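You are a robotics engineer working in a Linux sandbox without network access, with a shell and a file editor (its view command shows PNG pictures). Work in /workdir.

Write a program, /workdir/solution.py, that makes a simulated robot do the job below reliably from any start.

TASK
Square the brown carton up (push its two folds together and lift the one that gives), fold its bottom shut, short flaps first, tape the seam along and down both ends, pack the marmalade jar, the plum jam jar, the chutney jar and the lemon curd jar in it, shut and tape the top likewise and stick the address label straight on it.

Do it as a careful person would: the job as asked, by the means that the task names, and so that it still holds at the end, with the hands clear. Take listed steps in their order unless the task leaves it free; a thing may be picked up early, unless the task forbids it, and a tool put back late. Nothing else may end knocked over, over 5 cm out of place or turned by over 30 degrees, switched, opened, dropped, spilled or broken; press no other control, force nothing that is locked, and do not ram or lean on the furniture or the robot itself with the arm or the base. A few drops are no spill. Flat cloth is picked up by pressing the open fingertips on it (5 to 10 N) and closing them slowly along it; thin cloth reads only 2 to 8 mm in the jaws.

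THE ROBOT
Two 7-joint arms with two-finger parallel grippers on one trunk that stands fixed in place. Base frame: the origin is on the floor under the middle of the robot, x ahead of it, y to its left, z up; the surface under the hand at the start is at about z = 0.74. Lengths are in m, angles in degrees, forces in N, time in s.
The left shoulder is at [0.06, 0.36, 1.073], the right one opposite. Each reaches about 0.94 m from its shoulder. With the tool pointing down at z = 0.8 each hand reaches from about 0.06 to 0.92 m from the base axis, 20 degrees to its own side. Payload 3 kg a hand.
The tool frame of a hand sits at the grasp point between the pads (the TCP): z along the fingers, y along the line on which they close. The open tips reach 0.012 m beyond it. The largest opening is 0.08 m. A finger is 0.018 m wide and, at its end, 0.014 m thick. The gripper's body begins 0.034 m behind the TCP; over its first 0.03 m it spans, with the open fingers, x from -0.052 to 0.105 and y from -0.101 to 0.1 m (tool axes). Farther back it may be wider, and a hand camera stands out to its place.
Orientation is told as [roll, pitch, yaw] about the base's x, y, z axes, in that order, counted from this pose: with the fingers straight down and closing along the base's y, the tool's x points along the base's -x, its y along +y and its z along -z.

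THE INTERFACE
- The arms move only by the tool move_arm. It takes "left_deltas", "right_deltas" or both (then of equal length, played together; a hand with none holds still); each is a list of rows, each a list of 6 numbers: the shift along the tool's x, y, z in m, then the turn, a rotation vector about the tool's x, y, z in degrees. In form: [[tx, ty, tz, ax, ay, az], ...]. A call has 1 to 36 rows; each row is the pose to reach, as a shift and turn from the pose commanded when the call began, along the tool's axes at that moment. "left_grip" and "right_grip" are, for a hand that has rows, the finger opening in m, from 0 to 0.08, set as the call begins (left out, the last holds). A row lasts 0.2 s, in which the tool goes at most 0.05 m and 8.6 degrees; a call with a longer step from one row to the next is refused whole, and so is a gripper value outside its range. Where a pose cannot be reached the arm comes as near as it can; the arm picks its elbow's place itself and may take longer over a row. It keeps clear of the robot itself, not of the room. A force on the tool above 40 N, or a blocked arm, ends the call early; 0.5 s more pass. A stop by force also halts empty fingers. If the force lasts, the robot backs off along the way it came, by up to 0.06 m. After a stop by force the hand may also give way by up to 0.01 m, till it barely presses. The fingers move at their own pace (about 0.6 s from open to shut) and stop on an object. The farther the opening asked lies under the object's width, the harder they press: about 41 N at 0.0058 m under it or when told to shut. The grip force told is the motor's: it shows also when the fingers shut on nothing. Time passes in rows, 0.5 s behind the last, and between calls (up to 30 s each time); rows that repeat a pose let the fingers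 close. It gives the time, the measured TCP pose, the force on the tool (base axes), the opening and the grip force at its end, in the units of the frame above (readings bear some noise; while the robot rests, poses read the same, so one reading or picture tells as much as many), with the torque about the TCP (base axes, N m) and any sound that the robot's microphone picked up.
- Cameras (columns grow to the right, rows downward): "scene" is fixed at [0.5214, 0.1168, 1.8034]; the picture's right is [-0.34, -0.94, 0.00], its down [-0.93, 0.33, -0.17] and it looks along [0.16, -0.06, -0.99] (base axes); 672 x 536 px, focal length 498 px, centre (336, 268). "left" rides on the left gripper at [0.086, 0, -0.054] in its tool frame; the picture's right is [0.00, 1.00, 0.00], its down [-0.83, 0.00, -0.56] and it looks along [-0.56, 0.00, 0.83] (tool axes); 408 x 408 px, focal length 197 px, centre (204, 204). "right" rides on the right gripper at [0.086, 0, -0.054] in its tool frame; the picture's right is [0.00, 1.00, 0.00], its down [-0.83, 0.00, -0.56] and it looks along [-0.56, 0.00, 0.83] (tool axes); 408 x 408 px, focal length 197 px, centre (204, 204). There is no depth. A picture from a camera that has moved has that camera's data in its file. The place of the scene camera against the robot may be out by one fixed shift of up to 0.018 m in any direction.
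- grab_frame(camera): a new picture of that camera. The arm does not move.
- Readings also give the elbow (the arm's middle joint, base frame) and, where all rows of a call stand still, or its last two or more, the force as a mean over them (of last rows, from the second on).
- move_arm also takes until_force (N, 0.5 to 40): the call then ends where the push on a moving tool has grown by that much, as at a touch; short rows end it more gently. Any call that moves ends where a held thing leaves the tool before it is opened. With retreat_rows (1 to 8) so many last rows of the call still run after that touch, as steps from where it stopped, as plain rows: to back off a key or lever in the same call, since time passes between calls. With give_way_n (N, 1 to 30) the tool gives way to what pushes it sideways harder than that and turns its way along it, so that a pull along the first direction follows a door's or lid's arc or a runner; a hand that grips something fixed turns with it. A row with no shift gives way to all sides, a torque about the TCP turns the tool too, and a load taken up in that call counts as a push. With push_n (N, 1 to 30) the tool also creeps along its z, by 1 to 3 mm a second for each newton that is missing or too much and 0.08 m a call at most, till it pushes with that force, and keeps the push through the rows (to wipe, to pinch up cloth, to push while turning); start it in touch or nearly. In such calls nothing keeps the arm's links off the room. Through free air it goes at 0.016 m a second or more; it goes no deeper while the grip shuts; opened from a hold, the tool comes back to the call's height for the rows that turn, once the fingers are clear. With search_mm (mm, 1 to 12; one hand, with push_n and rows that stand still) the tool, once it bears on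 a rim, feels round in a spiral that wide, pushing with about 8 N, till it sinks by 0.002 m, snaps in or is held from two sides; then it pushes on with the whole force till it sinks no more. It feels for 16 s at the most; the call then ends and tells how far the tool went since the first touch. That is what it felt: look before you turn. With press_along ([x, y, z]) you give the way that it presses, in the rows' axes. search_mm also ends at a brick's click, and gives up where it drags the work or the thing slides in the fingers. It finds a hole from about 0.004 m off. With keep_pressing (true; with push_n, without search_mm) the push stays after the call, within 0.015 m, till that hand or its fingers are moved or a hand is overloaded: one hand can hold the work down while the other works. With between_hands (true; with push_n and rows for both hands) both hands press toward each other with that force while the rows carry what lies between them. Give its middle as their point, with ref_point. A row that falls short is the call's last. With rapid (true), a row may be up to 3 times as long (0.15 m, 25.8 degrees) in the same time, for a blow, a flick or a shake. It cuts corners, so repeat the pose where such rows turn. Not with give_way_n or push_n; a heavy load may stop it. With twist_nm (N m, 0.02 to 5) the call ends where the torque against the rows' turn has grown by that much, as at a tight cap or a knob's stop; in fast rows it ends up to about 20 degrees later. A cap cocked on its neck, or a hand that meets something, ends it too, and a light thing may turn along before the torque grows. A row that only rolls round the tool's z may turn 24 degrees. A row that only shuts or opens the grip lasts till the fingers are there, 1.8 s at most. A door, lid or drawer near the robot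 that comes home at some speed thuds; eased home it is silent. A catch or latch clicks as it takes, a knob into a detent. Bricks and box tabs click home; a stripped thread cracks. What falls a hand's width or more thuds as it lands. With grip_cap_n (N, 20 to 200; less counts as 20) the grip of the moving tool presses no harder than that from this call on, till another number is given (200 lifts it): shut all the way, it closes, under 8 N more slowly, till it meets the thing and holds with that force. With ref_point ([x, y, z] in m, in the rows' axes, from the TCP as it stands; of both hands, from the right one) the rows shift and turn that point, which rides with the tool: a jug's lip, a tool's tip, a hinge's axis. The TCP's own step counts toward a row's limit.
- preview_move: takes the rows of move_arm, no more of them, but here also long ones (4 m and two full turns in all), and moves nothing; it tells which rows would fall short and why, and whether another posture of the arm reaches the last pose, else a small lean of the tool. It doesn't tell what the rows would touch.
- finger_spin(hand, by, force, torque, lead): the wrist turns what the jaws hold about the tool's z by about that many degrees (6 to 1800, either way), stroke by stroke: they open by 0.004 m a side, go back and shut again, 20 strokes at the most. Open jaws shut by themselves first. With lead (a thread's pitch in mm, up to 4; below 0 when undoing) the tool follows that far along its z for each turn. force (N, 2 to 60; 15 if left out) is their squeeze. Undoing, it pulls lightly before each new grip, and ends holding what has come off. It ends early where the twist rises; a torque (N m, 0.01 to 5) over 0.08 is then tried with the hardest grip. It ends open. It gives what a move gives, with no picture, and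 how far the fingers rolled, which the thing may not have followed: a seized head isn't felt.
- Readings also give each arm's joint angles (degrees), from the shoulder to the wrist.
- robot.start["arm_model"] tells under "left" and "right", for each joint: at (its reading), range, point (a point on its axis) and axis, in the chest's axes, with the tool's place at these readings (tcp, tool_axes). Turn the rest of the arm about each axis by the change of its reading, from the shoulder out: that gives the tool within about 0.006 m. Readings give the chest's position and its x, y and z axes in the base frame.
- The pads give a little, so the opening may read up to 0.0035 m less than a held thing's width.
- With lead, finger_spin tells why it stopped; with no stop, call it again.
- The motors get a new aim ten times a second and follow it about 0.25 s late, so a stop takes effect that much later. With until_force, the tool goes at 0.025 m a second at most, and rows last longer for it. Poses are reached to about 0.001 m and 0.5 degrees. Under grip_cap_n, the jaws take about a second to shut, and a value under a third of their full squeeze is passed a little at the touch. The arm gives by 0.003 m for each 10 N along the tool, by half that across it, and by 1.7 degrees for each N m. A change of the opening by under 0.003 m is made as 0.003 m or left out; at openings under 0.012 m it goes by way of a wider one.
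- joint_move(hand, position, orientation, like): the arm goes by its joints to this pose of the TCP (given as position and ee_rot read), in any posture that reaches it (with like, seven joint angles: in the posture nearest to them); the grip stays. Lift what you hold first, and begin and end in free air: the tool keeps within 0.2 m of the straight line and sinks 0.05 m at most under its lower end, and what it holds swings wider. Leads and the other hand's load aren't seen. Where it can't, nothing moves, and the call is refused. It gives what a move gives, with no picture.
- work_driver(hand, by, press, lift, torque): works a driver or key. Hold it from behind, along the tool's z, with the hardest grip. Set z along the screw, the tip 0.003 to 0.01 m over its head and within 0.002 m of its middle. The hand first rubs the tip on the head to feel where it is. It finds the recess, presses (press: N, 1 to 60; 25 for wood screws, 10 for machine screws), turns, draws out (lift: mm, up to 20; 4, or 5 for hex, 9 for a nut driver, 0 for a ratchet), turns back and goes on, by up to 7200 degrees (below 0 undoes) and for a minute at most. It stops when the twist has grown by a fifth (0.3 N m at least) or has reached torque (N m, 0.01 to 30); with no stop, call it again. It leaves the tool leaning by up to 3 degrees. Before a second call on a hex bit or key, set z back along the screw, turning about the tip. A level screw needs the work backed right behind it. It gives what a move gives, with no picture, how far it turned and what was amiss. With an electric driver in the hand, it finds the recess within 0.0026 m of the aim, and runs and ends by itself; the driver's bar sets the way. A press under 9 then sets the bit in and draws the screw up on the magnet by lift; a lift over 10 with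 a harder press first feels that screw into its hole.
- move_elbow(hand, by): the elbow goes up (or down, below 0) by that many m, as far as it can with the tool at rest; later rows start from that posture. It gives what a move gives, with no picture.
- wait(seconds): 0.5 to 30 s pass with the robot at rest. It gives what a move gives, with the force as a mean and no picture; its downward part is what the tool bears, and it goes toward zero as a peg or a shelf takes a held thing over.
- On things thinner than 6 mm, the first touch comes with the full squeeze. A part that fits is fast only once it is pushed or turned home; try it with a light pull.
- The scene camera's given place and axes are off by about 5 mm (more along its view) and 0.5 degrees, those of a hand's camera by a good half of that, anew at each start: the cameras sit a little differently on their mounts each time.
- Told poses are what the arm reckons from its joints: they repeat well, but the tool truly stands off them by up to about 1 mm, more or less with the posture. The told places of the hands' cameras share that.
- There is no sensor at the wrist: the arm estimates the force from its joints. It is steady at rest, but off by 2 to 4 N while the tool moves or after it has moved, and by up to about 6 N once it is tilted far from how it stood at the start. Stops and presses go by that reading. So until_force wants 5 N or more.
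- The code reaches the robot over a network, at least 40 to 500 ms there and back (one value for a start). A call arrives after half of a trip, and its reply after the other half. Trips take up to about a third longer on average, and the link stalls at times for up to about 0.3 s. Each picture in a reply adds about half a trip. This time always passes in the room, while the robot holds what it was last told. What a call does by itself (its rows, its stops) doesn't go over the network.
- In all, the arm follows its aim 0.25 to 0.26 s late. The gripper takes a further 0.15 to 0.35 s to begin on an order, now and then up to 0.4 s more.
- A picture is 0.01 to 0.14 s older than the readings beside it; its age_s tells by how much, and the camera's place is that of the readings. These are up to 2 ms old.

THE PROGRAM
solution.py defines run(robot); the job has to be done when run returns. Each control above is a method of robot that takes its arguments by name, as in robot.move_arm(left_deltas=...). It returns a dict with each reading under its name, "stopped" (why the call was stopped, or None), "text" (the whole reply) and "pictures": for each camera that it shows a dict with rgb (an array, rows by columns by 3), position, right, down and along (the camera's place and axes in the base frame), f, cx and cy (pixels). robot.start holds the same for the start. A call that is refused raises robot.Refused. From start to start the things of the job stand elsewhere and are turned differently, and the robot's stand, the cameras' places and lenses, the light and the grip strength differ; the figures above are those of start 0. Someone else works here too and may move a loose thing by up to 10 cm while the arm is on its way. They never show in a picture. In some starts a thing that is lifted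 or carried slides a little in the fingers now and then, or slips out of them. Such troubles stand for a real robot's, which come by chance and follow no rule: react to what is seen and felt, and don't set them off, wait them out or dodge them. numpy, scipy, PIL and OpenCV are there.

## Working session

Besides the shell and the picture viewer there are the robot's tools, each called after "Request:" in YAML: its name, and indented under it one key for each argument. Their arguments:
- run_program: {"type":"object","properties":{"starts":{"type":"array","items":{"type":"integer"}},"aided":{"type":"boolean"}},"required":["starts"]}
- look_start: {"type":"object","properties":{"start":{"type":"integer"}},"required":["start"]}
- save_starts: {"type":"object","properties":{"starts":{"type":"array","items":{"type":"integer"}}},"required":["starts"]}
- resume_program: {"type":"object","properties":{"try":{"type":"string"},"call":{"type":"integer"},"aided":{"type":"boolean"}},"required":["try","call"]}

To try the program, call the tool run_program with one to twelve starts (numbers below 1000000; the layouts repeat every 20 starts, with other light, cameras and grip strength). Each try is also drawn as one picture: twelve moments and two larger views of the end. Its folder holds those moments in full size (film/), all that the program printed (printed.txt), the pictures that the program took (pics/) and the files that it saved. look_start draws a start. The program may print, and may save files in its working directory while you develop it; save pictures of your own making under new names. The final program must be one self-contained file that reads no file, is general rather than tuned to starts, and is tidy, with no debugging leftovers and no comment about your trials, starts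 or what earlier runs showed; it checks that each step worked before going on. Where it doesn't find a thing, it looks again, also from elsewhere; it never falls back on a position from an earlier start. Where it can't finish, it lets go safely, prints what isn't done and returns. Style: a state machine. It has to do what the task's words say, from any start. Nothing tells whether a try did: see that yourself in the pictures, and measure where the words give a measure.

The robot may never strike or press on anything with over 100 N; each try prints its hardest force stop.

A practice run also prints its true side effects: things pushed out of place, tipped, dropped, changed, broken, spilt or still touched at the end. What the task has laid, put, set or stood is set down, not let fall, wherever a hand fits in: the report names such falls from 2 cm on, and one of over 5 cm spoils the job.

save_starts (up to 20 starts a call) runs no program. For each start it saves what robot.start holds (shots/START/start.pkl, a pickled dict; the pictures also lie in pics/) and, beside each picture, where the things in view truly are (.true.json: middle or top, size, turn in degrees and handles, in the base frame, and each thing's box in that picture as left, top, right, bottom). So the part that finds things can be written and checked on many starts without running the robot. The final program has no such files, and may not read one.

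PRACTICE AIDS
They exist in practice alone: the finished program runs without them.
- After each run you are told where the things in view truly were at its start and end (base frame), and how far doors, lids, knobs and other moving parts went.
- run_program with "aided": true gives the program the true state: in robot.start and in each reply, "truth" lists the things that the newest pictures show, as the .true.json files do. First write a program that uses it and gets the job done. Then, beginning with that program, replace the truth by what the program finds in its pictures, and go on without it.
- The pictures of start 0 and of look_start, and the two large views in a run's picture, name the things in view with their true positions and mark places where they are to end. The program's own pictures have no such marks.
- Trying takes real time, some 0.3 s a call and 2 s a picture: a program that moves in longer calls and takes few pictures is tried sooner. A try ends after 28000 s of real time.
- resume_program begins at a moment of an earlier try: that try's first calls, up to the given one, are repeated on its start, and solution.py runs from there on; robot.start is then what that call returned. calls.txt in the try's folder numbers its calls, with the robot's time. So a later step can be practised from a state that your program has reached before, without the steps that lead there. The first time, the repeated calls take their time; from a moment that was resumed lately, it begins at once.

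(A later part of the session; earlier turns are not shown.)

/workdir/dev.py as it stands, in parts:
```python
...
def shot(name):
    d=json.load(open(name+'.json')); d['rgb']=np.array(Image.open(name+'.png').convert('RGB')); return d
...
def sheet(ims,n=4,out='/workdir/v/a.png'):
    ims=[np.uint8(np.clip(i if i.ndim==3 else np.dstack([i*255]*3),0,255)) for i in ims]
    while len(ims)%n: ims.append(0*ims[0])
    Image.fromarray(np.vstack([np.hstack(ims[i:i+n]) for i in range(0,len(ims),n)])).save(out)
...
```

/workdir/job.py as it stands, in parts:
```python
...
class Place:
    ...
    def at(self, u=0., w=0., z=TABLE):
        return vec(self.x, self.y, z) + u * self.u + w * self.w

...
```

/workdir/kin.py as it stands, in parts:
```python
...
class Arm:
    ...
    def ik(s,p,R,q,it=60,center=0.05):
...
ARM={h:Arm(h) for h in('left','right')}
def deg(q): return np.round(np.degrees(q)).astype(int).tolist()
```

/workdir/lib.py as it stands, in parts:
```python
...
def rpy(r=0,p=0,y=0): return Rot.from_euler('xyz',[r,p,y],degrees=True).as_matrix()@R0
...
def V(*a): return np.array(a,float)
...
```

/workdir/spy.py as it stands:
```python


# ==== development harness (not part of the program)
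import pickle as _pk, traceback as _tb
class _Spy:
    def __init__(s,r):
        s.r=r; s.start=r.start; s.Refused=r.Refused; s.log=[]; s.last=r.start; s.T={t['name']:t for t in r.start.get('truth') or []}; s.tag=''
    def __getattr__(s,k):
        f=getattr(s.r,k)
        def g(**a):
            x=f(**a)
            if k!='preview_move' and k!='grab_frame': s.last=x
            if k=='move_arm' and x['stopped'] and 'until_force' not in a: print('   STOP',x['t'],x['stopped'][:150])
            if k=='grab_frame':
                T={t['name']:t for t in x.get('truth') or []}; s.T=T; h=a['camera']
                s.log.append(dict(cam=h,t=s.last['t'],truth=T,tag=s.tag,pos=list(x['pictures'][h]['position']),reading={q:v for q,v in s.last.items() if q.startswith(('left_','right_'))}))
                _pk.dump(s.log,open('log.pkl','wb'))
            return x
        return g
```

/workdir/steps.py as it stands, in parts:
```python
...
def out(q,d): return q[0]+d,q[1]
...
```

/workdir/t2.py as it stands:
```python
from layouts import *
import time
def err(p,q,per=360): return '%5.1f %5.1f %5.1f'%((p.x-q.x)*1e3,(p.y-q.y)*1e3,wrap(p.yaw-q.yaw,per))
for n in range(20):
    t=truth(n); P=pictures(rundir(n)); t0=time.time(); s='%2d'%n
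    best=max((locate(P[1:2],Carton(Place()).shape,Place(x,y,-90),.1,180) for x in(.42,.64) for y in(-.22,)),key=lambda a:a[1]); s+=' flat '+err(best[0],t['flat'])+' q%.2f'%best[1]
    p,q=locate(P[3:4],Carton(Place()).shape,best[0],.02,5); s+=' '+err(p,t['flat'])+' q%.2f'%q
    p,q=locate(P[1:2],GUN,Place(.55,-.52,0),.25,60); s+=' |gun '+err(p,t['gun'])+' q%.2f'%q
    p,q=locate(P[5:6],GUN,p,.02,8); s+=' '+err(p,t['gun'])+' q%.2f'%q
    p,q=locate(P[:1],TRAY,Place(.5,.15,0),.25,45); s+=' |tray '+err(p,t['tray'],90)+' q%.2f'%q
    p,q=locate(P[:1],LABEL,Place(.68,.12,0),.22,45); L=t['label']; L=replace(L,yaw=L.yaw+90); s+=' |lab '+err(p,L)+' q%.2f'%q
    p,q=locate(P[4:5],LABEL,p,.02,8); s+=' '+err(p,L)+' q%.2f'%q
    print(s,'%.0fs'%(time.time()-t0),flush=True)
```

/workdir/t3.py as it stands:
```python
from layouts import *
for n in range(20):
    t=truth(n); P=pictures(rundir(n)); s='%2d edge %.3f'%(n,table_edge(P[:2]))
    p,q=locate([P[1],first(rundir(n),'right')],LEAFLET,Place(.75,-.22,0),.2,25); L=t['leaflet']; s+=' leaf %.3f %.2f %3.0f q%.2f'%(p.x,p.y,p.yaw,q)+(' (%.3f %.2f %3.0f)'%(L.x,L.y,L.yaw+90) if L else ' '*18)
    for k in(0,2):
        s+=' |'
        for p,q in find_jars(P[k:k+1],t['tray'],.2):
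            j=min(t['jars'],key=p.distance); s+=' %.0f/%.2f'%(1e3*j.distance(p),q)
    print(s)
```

View /workdir/runs/020_start5/film.png

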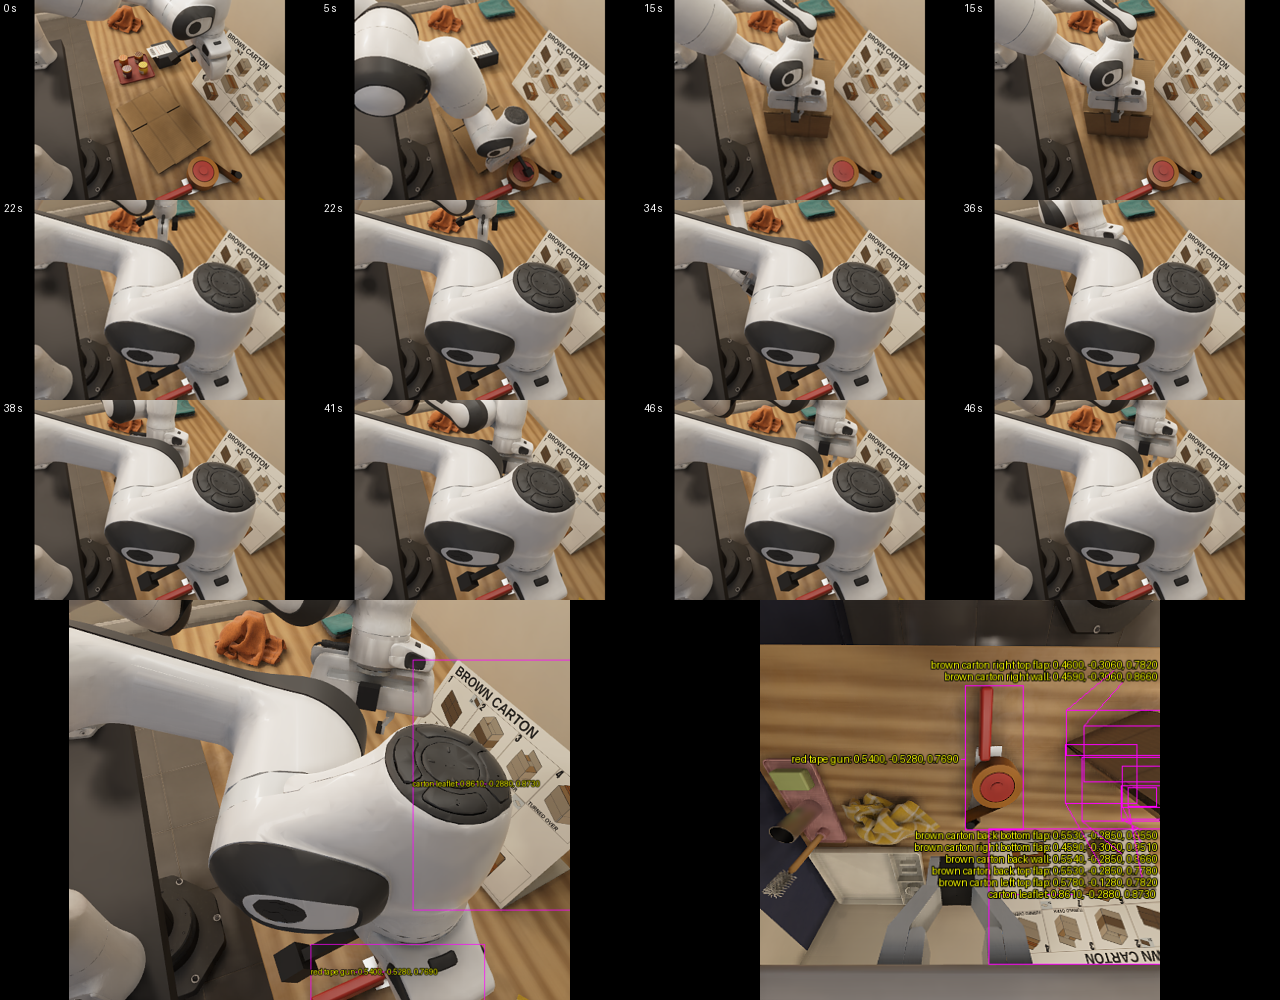

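```bash
cd /workdir
python3 - <<'E'
from dev import *
fs=['049_start5/pics/309_left','049_start5/pics/310_right','049_start5/pics/314_left','049_start5/pics/315_right','050_start5/pics/338_left','050_start5/pics/339_right','050_start5/pics/343_left','050_start5/pics/359_right']
sheet([shot('runs/'+f)['rgb'] for f in fs])
E
grep -h beta runs/049_start5/printed.txt runs/050_start5/printed.txt
```

```text
beta 37.2 grip [-0.0578 -0.0171 -0.001 ] roller [-0.1598 -0.0329  0.1199]
beta 37.4 grip [-0.0588 -0.0172 -0.0016] roller [-0.1604 -0.0328  0.1207]
beta 37.3 grip [-0.0583 -0.0171 -0.0016] roller [-0.1603 -0.0329  0.12  ]
beta 37.3 grip [-0.0581 -0.0176 -0.0014] roller [-0.16   -0.0324  0.1201]
beta 37.3 grip [-0.0588 -0.0173 -0.0015] roller [-0.1606 -0.0327  0.1206]
beta 37.6 grip [-0.0584 -0.016  -0.0016] roller [-0.1597 -0.034   0.1211]
```

View /workdir/v/a.png

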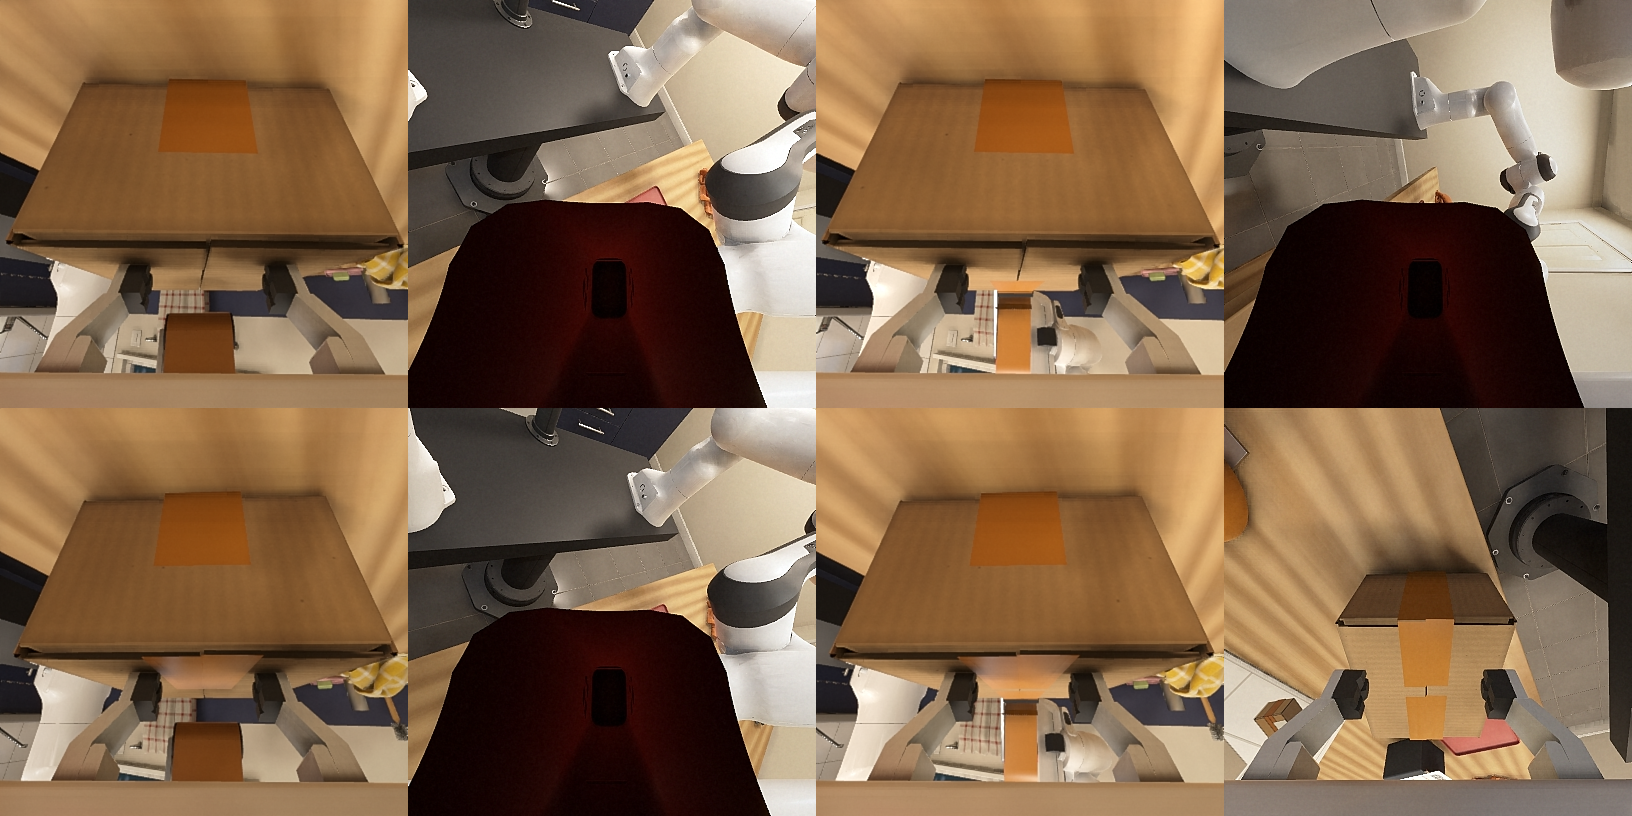

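```bash
cd /workdir && for r in 021 026 037 043 049; do echo "=== $r"; tail -n +5 runs/${r}_start5/solution.py | cut -c1-260; done; grep -h "turned\|t45\|t90\|pinch" runs/042_start5/printed.txt runs/043_start5/printed.txt | cut -c1-200
```

```text
=== 021
    b=Bot(robot); T=tr(b); c,u,w=standpose(T); print(c,u)
    def P(s,phi,**k): return shortpose(c,u,s,phi,**k)
    up=lambda q,d:(q[0]+UP*d,q[1])
    b.go('left',up(P(-1,0,off=.03),.12),grip=.08)
    b.go2([up(P(-1,0,off=.03),.12),P(-1,0,off=.025)],[up(P(1,0,off=.03),.12),P(1,0,off=.025)],.08,.08)
    def arc(a0,a1):
        A=np.linspace(a0,a1,int(abs(a1-a0)/8)+2); b.go2([P(-1,a) for a in A],[P(1,a) for a in A],v=.008)
        print(a1,b.force('left'),b.force('right')); brief(tr(b,name='s%d'%a1),str(a1))
    arc(0,45); arc(45,90); arc(90,25); arc(25,130); arc(130,40)
=== 026
    b=Bot(robot); c=V(.452,-.2195,.917); u,w=axes(-99)
    g=V(.54,-.528,.769); G=rot(UP,3); p=g+G@GRIP
    R=frame(z=-UP*cosd(25)+u*sind(25),x=-u); H=(c-.07*u+UP*.002-R@V(.009,0,.012),R)
    b.go('left',(c+UP*.1,None),v=.02)
    b.go('left',(V(.45,-.05,1.1),rpy(0,0,0)),above(H,.12),above(H,.065),grip=.07)
    b.go('left',above(H,.025),v=.01); b.go('left',H,v=.006,grip=.04); ft(b,'left','hold')
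    b.go('right',(p+UP*.1,G@rpy()),(p,G@rpy()),grip=.06)
    b.grip('right',0,5)
    b.go('right',(p+UP*.12,None),v=.02); b.go('right',(p+UP*.3,None))
    b.go('right',gtool(c+.25*u+.04*w+UP*.08,u,60),gtool(c+.0*u+UP*.04,u,70))
    def chk(tag):
        ft(b,'right',tag); print('   L',b.force('left')); T=tr(b,('scene','left'),name=tag); gun(T); brief(T)
    chk('near')
    b.go('right',gtool(c-UP*.0,u,70),v=.004,until_force=6); ft(b,'right','touch')
    dz=b.pose('right')[0][2]-gtool(c,u,70)[0][2]; print('dz',dz); r=c+UP*(dz-.004)
    b.go('right',gtool(r,u,70),v=.004); chk('press')
    b.go('right',gtool(r+.04*u,u,70),v=.008); ft(b,'right','d0')
    b.go('right',gtool(r+.08*u,u,70),v=.008); chk('d1')
=== 037
    b=Bot(robot); c=V(.4548,-.215,.917); yaw=-98; u,w=axes(yaw)
    spin(b,c,192); T=tr(b); brief(T)
    c,u,w=boxpose(T); u=u*np.sign(-u[1]); print(c,u)
    if u[1]>-.9: return
    b.go('left',endhold(c,u,.06),endhold(c,u,.01),grip=.06); b.go('left',endhold(c,u,-.007),v=.004); ff(b,'hold')
    halftape(b,c,u)
    b.go('left',above(b.cmd['left'],.1),(c+.16*u-.13*np.cross(UP,u)+UP*.12,frame(z=-UP,x=u*.8-np.cross(UP,u)*.6)),grip=.08); brief(tr(b,('left',),'end'))
    b.go('left',(V(.42,0,1.1),rpy(0,0,-45)))
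    putgun(b,V(.54,-.528,.769),3); T=tr(b,('scene','right'),'put'); gun(T); brief(T)
    c,u,w=boxpose(T); u=u*np.sign(-u[1])
    tumble(b,c,u,V(.50,-.22,0),-112); brief(tr(b,name='lying'))
=== 043
    b=Bot(robot)
    tipup2(b,V(.5445,-.2375,.74),-112.8,V(.47,-.23,.74)); T=tr(b,('left','scene'),name='up'); brief(T)
    c,u,w=standpose(T,'top'); print(c,u,[T[k]['pivot'] for k in T if 'top flap' in k])
    b.jm('right',V(.6,-.45,1.06),rpy(0,0,60),like=QH)
    b.go('left',(V(.36,-.1,1.06),rpy(0,0,-20)))
    spread(b,c,w,.074); brief(tr(b,name='long'))
=== 049
    b=Bot(robot); c=V(.464,-.225,.843); u,w=axes(-125)
    halftape2(b,c,u); brief(tr(b,('left','scene'),'taped'))
    spin(b,c,205,14); T=tr(b,('left','scene'),'spun'); brief(T)
turned l 265.9 [0.622, -0.136, 0.884] F [2.3, 5.6, -1.9] g 0.0 q [8, 64, 28, 74, 70, 74, 67]
turned r 265.9 [0.527, -0.359, 0.883] F [-6.6, -11.4, -1.4] g 0.0 q [97, -47, -125, 138, 65, 58, 43]
pinch [-1.8, 0.4, 0.8] [-0.81, -0.08, 0.16] gap 0.0092 26.8 q [26, 26, 26, 120, -158, 30, 64]
pinch C[0.547, -0.243, 0.743] yaw66.0 tilt1 in[0.587, -0.262, 0.82] 66.0 kbf:90 ktf:-8 kw:93 ftf:1 ltf:-1 lw:87 rbf:90 rtf:1 rw:87
t45 C[0.381, -0.167, 0.812] yaw58.0 tilt68 kbf:90 ktf:-3 kw:93 fbf:90 ftf:1 ltf:-1 lw:87 rbf:90 rtf:1 rw:87
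t90 C[0.399, -0.185, 0.805] yaw58.0 tilt94 kbf:90 ktf:4 kw:93 fbf:90 ftf:1 ltf:-1 lw:87 rbf:90 rtf:1 rw:87
 C[0.403, -0.187, 0.792] yaw58.0 tilt90 kbf:90 ktf:0 kw:93 fbf:90 ftf:1 lbf:90 ltf:-1 lw:87 rbf:90 rtf:1 rw:87
 C[0.402, -0.187, 0.792] yaw59.0 tilt90 in[0.467, -0.227, 0.748] 59.0 kbf:90 ktf:-69 kw:93 fbf:90 ftf:-69 ltf:-1 lw:87 rtf:1 rw:87
```

```bash
cd /workdir && python3 - <<'E'
from steps import *
from kin import ARM,deg
import inspect,steps
print(np.degrees(ARM['left'].rng).round().tolist())
for h,p in(('left',(.47,-.08,.9)),('right',(.55,-.44,.9))):
  for sgn in(1,-1):
    A=ARM[h]; q=A.at.copy(); out=[]
    for y in range(0,271,15):
        q,e=A.ik(V(*p),rpy(0,0,sgn*y),q)
        if y%45==0: out.append((sgn*y,deg(q)[6],round(e,3)))
    print(h,out)
E
ls runs/020_start5/film; grep -n "def frame" -A6 lib.py | head -3; head -3 runs/020_start5/calls.txt
```

```text
[[-164.0, 164.0], [-99.0, 99.0], [-164.0, 164.0], [6.0, 174.0], [-164.0, 164.0], [-33.0, 179.0], [-209.0, 119.0]]
left [(0, 48, np.float64(0.0)), (45, 66, np.float64(0.0)), (90, 99, np.float64(0.0)), (135, 119, np.float64(0.063)), (180, 119, np.float64(0.197)), (225, 119, np.float64(0.332)), (270, 119, np.float64(0.467))]
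left [(0, 48, np.float64(0.0)), (-45, 4, np.float64(0.0)), (-90, -38, np.float64(0.0)), (-135, -80, np.float64(0.0)), (-180, -119, np.float64(0.0)), (-225, -145, np.float64(0.0)), (-270, -184, np.float64(0.0))]
right [(0, -11, np.float64(0.0)), (45, -55, np.float64(0.0)), (90, -100, np.float64(0.0)), (135, -142, np.float64(0.0)), (180, -150, np.float64(0.0)), (225, -189, np.float64(0.0)), (270, -209, np.float64(0.065))]
right [(0, -11, np.float64(0.0)), (-45, 33, np.float64(0.0)), (-90, 54, np.float64(0.0)), (-135, 82, np.float64(0.0)), (-180, 119, np.float64(0.013)), (-225, 119, np.float64(0.144)), (-270, 119, np.float64(0.279))]
00_0s.png
01_5s.png
02_15s.png
03_15s.png
04_22s.png
05_22s.png
06_34s.png
07_36s.png
08_38s.png
09_41s.png
10_46s.png
11_46s.png
10:def frame(z,y=None,x=None):
11-    z=unit(z)
12-    if y is not None:
1 4.1 s move_arm
2 5.3 s move_arm
3 7.7 s move_arm
```

View /workdir/runs/020_start5/film/01_5s.png

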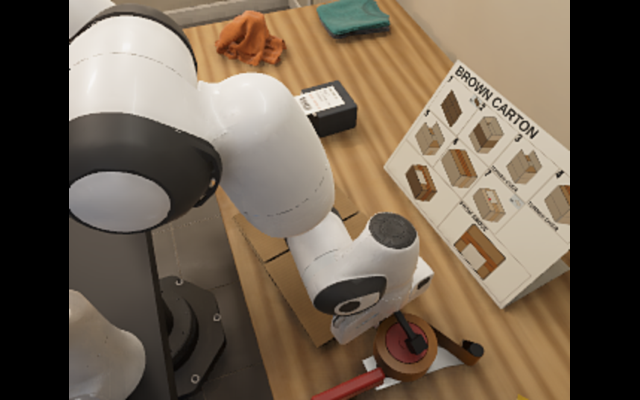

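```bash
cd /workdir; ls; wc -l src/*.py lib.py steps.py dev.py spy.py layouts.py
```

```text
__pycache__
cam.py
col.py
dev.py
exp_pinch.py
job.py
kin.py
layouts.py
lib.py
m.py
maps.py
mont.py
pics
runs
shots
solution.py
spy.py
src
start0
steps.py
t1.py
t2.py
t3.py
t4.py
v
  121 src/a_base.py
  146 src/b_pic.py
  100 src/c_match.py
   80 src/d_things.py
   94 src/e_arms.py
  124 lib.py
  241 steps.py
   33 dev.py
   19 spy.py
   25 layouts.py
  983 total
```

```bash
cd /workdir; cat src/a_base.py src/b_pic.py src/c_match.py
```

```text
"""Erect a flat carton, tape its bottom, pack four jars, tape its top and label it.

Lengths are in metres and angles in degrees, in the robot's base frame. A carton's own
axes are u (along its long walls, from the robot's left to its right) and w (away from
the robot). Everything is located with the two hand cameras.
"""
import math
from dataclasses import dataclass, replace
from functools import cached_property

import cv2
import numpy as np
from scipy.spatial.transform import Rotation

TABLE = 0.74
HANDS = ('left', 'right')
SHOULDER = {'left': np.array([.06, .36, 1.073]), 'right': np.array([.06, -.36, 1.073])}
EASY_POSTURE = [10.7, -3.6, 4.8, 123.7, 0.3, 59.9, 15.4]
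OPEN = .08


class Setback(Exception):
    """A step did not come out as planned."""


# ---------------------------------------------------------------- geometry

def vec(*values):
    return np.array(values, float)


UP = vec(0, 0, 1)
DOWNWARD = np.diag([-1., 1., -1.])


def sind(a):
    return math.sin(math.radians(a))


def cosd(a):
    return math.cos(math.radians(a))


def wrap(a, period=360):
    return (a + period / 2) % period - period / 2


def unit(v):
    return v / np.linalg.norm(v)


def heading(yaw):
    return vec(cosd(yaw), sind(yaw), 0)


def turn(axis, angle):
    return Rotation.from_rotvec(unit(axis) * angle, degrees=True).as_matrix()


def angle_between(a, b):
    return math.degrees(Rotation.from_matrix(a.T @ b).magnitude())


def down(yaw=0.):
    """Tool axes with the fingers straight down and the camera looking towards yaw."""
    return turn(UP, yaw) @ DOWNWARD


def tool_axes(z, x):
    """Tool axes with the fingers along z and the camera on the side x."""
    z = unit(z)
    x = unit(x - z * (x @ z))
    return np.column_stack([x, np.cross(z, x), z])


def leaning(toward, angle, camera):
    """Tool axes with the fingers pointing down and, by angle, toward a level direction."""
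    return tool_axes(toward * sind(angle) - UP * cosd(angle), camera)


def tip_at(point, axes, tip=(0, 0, 0)):
    """The tool pose that brings a point given in tool axes to a place."""
    return point - axes @ vec(*tip), axes


def moved(pose, shift):
    return pose[0] + shift, pose[1]


def above(pose, height):
    return moved(pose, UP * height)


@dataclass(frozen=True)
class Place:
    """A position and heading on the table."""
    x: float = 0.
    y: float = 0.
    yaw: float = 0.

    @property
    def u(self):
        return heading(self.yaw)

    @property
    def w(self):
        return heading(self.yaw + 90)

    def at(self, u=0., w=0., z=TABLE):
        return vec(self.x, self.y, z) + u * self.u + w * self.w

    def toward(self, other, share):
        return Place(self.x + (other.x - self.x) * share, self.y + (other.y - self.y) * share,
                     self.yaw + (other.yaw - self.yaw) * share)

    def distance(self, other):
        return math.hypot(self.x - other.x, self.y - other.y)

    def shifted(self, u=0., w=0., yaw=0.):
        return Place(*self.at(u, w)[:2], self.yaw + yaw)


# ---------------------------------------------------------------- pictures

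WOOD = vec(205, 155, 85)
PAD_OUTLINE = np.array([(-4.5, -23.5), (-8.5, -20.5), (-20.5, 3.5), (-8.5, 24.5), (7.5, 24.5), (12.5, 14.5),
                        (11.5, 7.5), (17.5, -.5), (17.5, -12.5), (13.5, -22.5)])
PAD_SEEN_AT = vec(.044, .0385, .0937)
DIRECTIONS = 12
SHARP, BROAD = 1, 2.5
COLOURS = ('red', 'tray', 'tape', 'white', 'black', 'lid')


def ramp(value, low, high):
    return np.clip((value - low) / (high - low), 0, 1)


def blur(image, sigma):
    return cv2.GaussianBlur(image, (0, 0), sigma)


def grid(xs, ys, z=0.):
    """Points of a level grid, one row for each y."""
    x, y = np.meshgrid(xs, ys)
    return np.dstack([x, y, np.full(x.shape, z)])


def peak(scores):
    """Column and row of the best score, to a fraction of a cell."""
    row, col = np.unravel_index(np.argmax(scores), scores.shape)

    def fine(line, i):
        if not 0 < i < len(line) - 1:
            return i
        return i + (line[i + 1] - line[i - 1]) / (2 * (2 * line[i] - line[i - 1] - line[i + 1]) + 1e-9)
    return vec(fine(scores[row], col), fine(scores[:, col], row))


def mount_error(shot):
    """How far a hand camera sits off its told place, from where it sees its open finger pads."""
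    light = np.asarray(shot['rgb'], np.float32).max(2)
    pad = np.zeros((71, 71), np.uint8)
    cv2.fillPoly(pad, [np.int32((PAD_OUTLINE + 35) * 16)], 255, cv2.LINE_AA, 4)
    pad = np.float32(pad) / 255
    rim = blur(pad, 3) - pad
    seen = []
    for image in (light, light[:, ::-1]):
        window = image[228:342, 54:168]
        dark, bright = np.percentile(window, (3, 50))
        scores = cv2.matchTemplate(np.float32(ramp(window, dark, (dark + bright) / 2)), rim, cv2.TM_CCORR)
        seen.append(peak(scores) + (54 + 35.5, 228 + 35.5))
    (left, left_row), (right, right_row) = seen
    right = light.shape[1] - right
    depth = 2 * PAD_SEEN_AT[0] * shot['f'] / (right - left)
    middle = vec((left + right) / 2 - shot['cx'], (left_row + right_row) / 2 - shot['cy'], shot['f'])
    error = PAD_SEEN_AT * (0, 1, 1) - middle * depth / shot['f']
    return error if np.linalg.norm(error) < .011 else np.zeros(3)


def even_exposure(rgb):
    """The picture as bright as it takes to give wood and card their usual shade."""
    tints = np.log((rgb + 3) / WOOD)
    wooden = np.ptp(tints, axis=2) < .15
    return np.float32(rgb * (WOOD[1] / np.percentile(rgb[wooden, 1], 60) if wooden.mean() > .05 else 1))


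def calibration(shot, tool):
    """A hand camera's mount error and colour gains, from an open hand's view over the table."""
    mount = mount_error(shot)
    picture = Picture(shot, tool, OPEN, mount, 1)
    table = grid(np.arange(.56, .75, .01), np.arange(-.6, .5, .01), TABLE)
    colours = picture.sample(np.float32(shot['rgb']), table)[picture.sample(picture.clear, table) > .9]
    return mount, WOOD / np.median(colours, 0)


class Picture:
    """One frame of a hand camera with its corrected place and colours."""

    def __init__(self, shot, tool, gap, mount, gains):
        self.rgb = even_exposure(np.float32(shot['rgb']) * gains)
        self.axes = np.array([shot['right'], shot['down'], shot['along']], float)
        self.eye = vec(*shot['position']) + mount @ self.axes
        self.focal = shot['f']
        self.centre = vec(shot['cx'], shot['cy']) - .5
        self.clear = self.free_view(tool, gap)

    def project(self, points, shifts=np.zeros(3)):
        """Columns and rows at which points show."""
        local, offset = np.float32((points - self.eye) @ self.axes.T), np.float32(shifts @ self.axes.T)
        scale = np.float32(self.focal) / np.maximum(local[..., 2] + offset[..., 2], np.float32(1e-3))
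        return [(local[..., i] + offset[..., i]) * scale + np.float32(self.centre[i]) for i in (0, 1)]

    def free_view(self, tool, gap):
        """1 where the hand does not hide the view."""
        clear = np.ones(self.rgb.shape[:2], np.uint8)
        parts = [[(x, y, z) for x in (-.01, .024) for y in (-.1, .1) for z in (-.034, -.05)]]
        for side in (-1, 1):
            parts.append([(x * half, side * (gap / 2 + y), z) for x in (-1, 1)
                          for half, z, ys in ((.011, .014, (-.002, .012)), (.015, -.036, (0, .036))) for y in ys])
        for part in parts:
            corners = np.column_stack(self.project(tool[0] + np.array(part) @ tool[1].T))
            cv2.fillConvexPoly(clear, cv2.convexHull(np.int32(corners)), 0)
        clear[[0, -1]] = clear[:, [0, -1]] = 0
        return np.float32(cv2.erode(clear, np.ones((5, 5))))

    def sample(self, image, points):
        """Values of an image at a grid of points in space."""
        return cv2.remap(image, *(np.clip(p, -9, 999) for p in self.project(points)), cv2.INTER_LINEAR)

    @cached_property
    def colours(self):
        """For each kind of surface, how much each pixel looks like it (0 to 1)."""
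        red, green, blue = np.moveaxis(blur(self.rgb, .6) + 3, 2, 0)
        warm, yellow = np.log(red / green), np.log(green / blue)
        pale = np.maximum(ramp(blue, 95, 135) * ramp(yellow, .55, .4), ramp(warm, .21, .14) * ramp(green, 170, 200))
        checks = cv2.morphologyEx(np.float32(pale), cv2.MORPH_CLOSE, cv2.getStructuringElement(cv2.MORPH_ELLIPSE, (9, 9)))
        kinds = {'red': ramp(warm, .75, 1.05) * ramp(yellow, .75, .5),
                 'tray': ramp(warm, .45, .65) * ramp(yellow, .45, .3),
                 'tape': ramp(warm + .5 * yellow, .78, .98) * ramp(yellow, .6, .8),
                 'white': ramp(warm, .25, .15) * ramp(yellow, .42, .28) * ramp(green, 110, 160),
                 'black': ramp(red, 125, 95) * ramp(warm, .3, .15),
                 'lid': checks}
        return {kind: np.float32(share * self.clear) for kind, share in kinds.items()}

    @cached_property
    def edges(self):
        """Thin maps of the sharp edges, one for each direction of the edge's normal."""
        sharp = blur(self.rgb, .9) - .8 * blur(self.rgb, 3)
        sharp *= 160 / (blur(self.rgb.mean(2), 4) + 30)[..., None]
        dx, dy = cv2.Scharr(sharp, -1, 1, 0) / 32, cv2.Scharr(sharp, -1, 0, 1) / 32
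        maps = []
        for k in range(DIRECTIONS):
            c, s = cosd(180 * k / DIRECTIONS), sind(180 * k / DIRECTIONS)
            across = np.linalg.norm(c * dx + s * dy, axis=2)
            along = np.linalg.norm(c * dy - s * dx, axis=2)
            beside = [cv2.warpAffine(across, vec(1, 0, d * c, 0, 1, d * s).reshape(2, 3), across.shape[::-1])
                      for d in (-1, 1)]
            strength = np.maximum(across - 2 * along - .4, 0) * (across >= np.maximum(*beside))
            maps.append(np.float32(strength / (strength + 1.5) * self.clear))
        return maps

    @cached_property
    def fields(self):
        """The edge and colour maps one under the other, spread narrowly and widely."""
        return {sigma: np.vstack([2.5 * sigma * (blur(m, sigma) - blur(m, 3 * sigma)) * self.clear for m in self.edges]
                                 + [blur(self.colours[kind], sigma) * self.clear for kind in COLOURS])
                for sigma in (SHARP, BROAD)}


# ---------------------------------------------------------------- matching shapes to pictures

EDGE = -1


class Shape:
    """What a thing looks like, as weighted marks in its own frame: edges and coloured spots."""

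    def __init__(self):
        self.marks = np.zeros((0, 8))
        self.panels = []

    def add(self, points, tangent, kind, weight):
        self.marks = np.vstack([self.marks, np.hstack([points, np.tile([*tangent, kind, weight], (len(points), 1))])])

    def line(self, start, end, weight=1., spacing=.008):
        count = math.ceil(np.linalg.norm(end - start) / spacing)
        self.add(start + np.outer((np.arange(count) + .5) / count, end - start), end - start, EDGE, weight)

    def patch(self, corners, z, colour, edge=.5, margin=.004):
        """A level patch of one colour with its corners anticlockwise."""
        corners = np.array([(x, y, z) for x, y in corners])
        for start, end in zip(corners, np.roll(corners, -1, 0)):
            self.line(start, end, edge)
            points = self.marks[-math.ceil(np.linalg.norm(end - start) / .008):, :3]
            for side in (1, -1):
                self.add(points + side * margin * unit(np.cross(UP, end - start)), UP, COLOURS.index(colour), side)
        return self

    def panel(self, corner, along, across):
        """A sheet of card that shows its rim and hides what is behind it."""
        self.panels.append(np.column_stack([along, across, np.cross(along, across), corner]))
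        for start, run in ((corner, along), (corner + across, along), (corner, across), (corner + along, across)):
            self.line(start, start + run)

    def seen_from(self, eye):
        """The marks that no panel hides."""
        points, shown = self.marks[:, :3], np.ones(len(self.marks), bool)
        for panel in self.panels:
            into = np.linalg.inv(panel[:, :3]).T
            start, end = (points - panel[:, 3]) @ into, (eye - panel[:, 3]) @ into
            share = start[:, 2] / (start[:, 2] - end[2] + 1e-12)
            hit = (start + share[:, None] * (end - start))[:, :2]
            shown &= ~((share > .012) & (share < 1) & (abs(hit - .5) < .5).all(1))
        return self.marks[shown]


def oblong(u0, u1, w0, w1):
    return [(u0, w0), (u1, w0), (u1, w1), (u0, w1)]


def circle(radius, u=0., w=0.):
    return [(u + radius * cosd(a), w + radius * sind(a)) for a in range(0, 360, 18)]


def agreement(pictures, shape, place, shifts=np.zeros((1, 3)), sigma=SHARP):
    """How well the pictures show the shape at a place, for each shift, and how much of it is in view."""
    axes, origin = turn(UP, place.yaw), place.at(z=0)
    total, in_view = 0., 0.
    for picture in pictures:
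        marks = shape.seen_from((picture.eye - origin) @ axes)
        points = origin + marks[:, :3] @ axes.T
        run = np.subtract(picture.project(points + .05 * marks[:, 3:6] @ axes.T), picture.project(points))
        direction = np.round(np.arctan2(run[1], run[0]) / np.pi * DIRECTIONS + DIRECTIONS / 2) % DIRECTIONS
        layer = np.where(marks[:, 6] == EDGE, direction, DIRECTIONS + marks[:, 6])
        height, width = picture.clear.shape
        cols, rows = picture.project(points, shifts[:, None])
        values = cv2.remap(picture.fields[sigma], np.clip(cols, 0, width - 1),
                           np.clip(rows, 0, height - 1) + np.float32(layer * height), cv2.INTER_LINEAR)
        total = total + values @ np.float32(marks[:, 7])
        in_view += picture.sample(picture.clear, points[None])[0] @ np.maximum(marks[:, 7], 0)
    return total, in_view


def candidates(pictures, shape, near, reach, swing, cell, sigma):
    """The best place at each heading within a reach and a swing, best first, with its score."""
    steps = np.arange(-round(reach / cell), round(reach / cell) + 1) * cell
    shifts = grid(steps, steps).reshape(-1, 3)
    pitch = math.degrees(1.5 * cell / np.linalg.norm(shape.marks[:, :2], axis=1).max())
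    found = []
    for yaw in near.yaw + pitch * np.arange(-round(swing / pitch), round(swing / pitch) + 1):
        scores = agreement(pictures, shape, replace(near, yaw=yaw), shifts, sigma)[0]
        x, y, _ = shifts[np.argmax(scores)]
        found.append((scores.max(), Place(near.x + x, near.y + y, yaw)))
    return sorted(found, key=lambda pair: -pair[0])


def refine(pictures, shape, place, swing):
    for cell, sigma in ((.002, BROAD), (.001, SHARP), (.0004, SHARP)):
        score, place = candidates(pictures, shape, place, 3 * cell, swing * cell / .002, cell, sigma)[0]
    return score, place


def locate(pictures, shape, near, reach, swing):
    """The place that fits the pictures best, and the share of the shape that they confirm there."""
    rough = candidates(pictures, shape, near, reach, swing, .005, BROAD)[:4]
    score, place = max((refine(pictures, shape, place, min(swing, 3)) for _, place in rough), key=lambda pair: pair[0])
    return place, score / max(agreement(pictures, shape, place)[1], 1)
```

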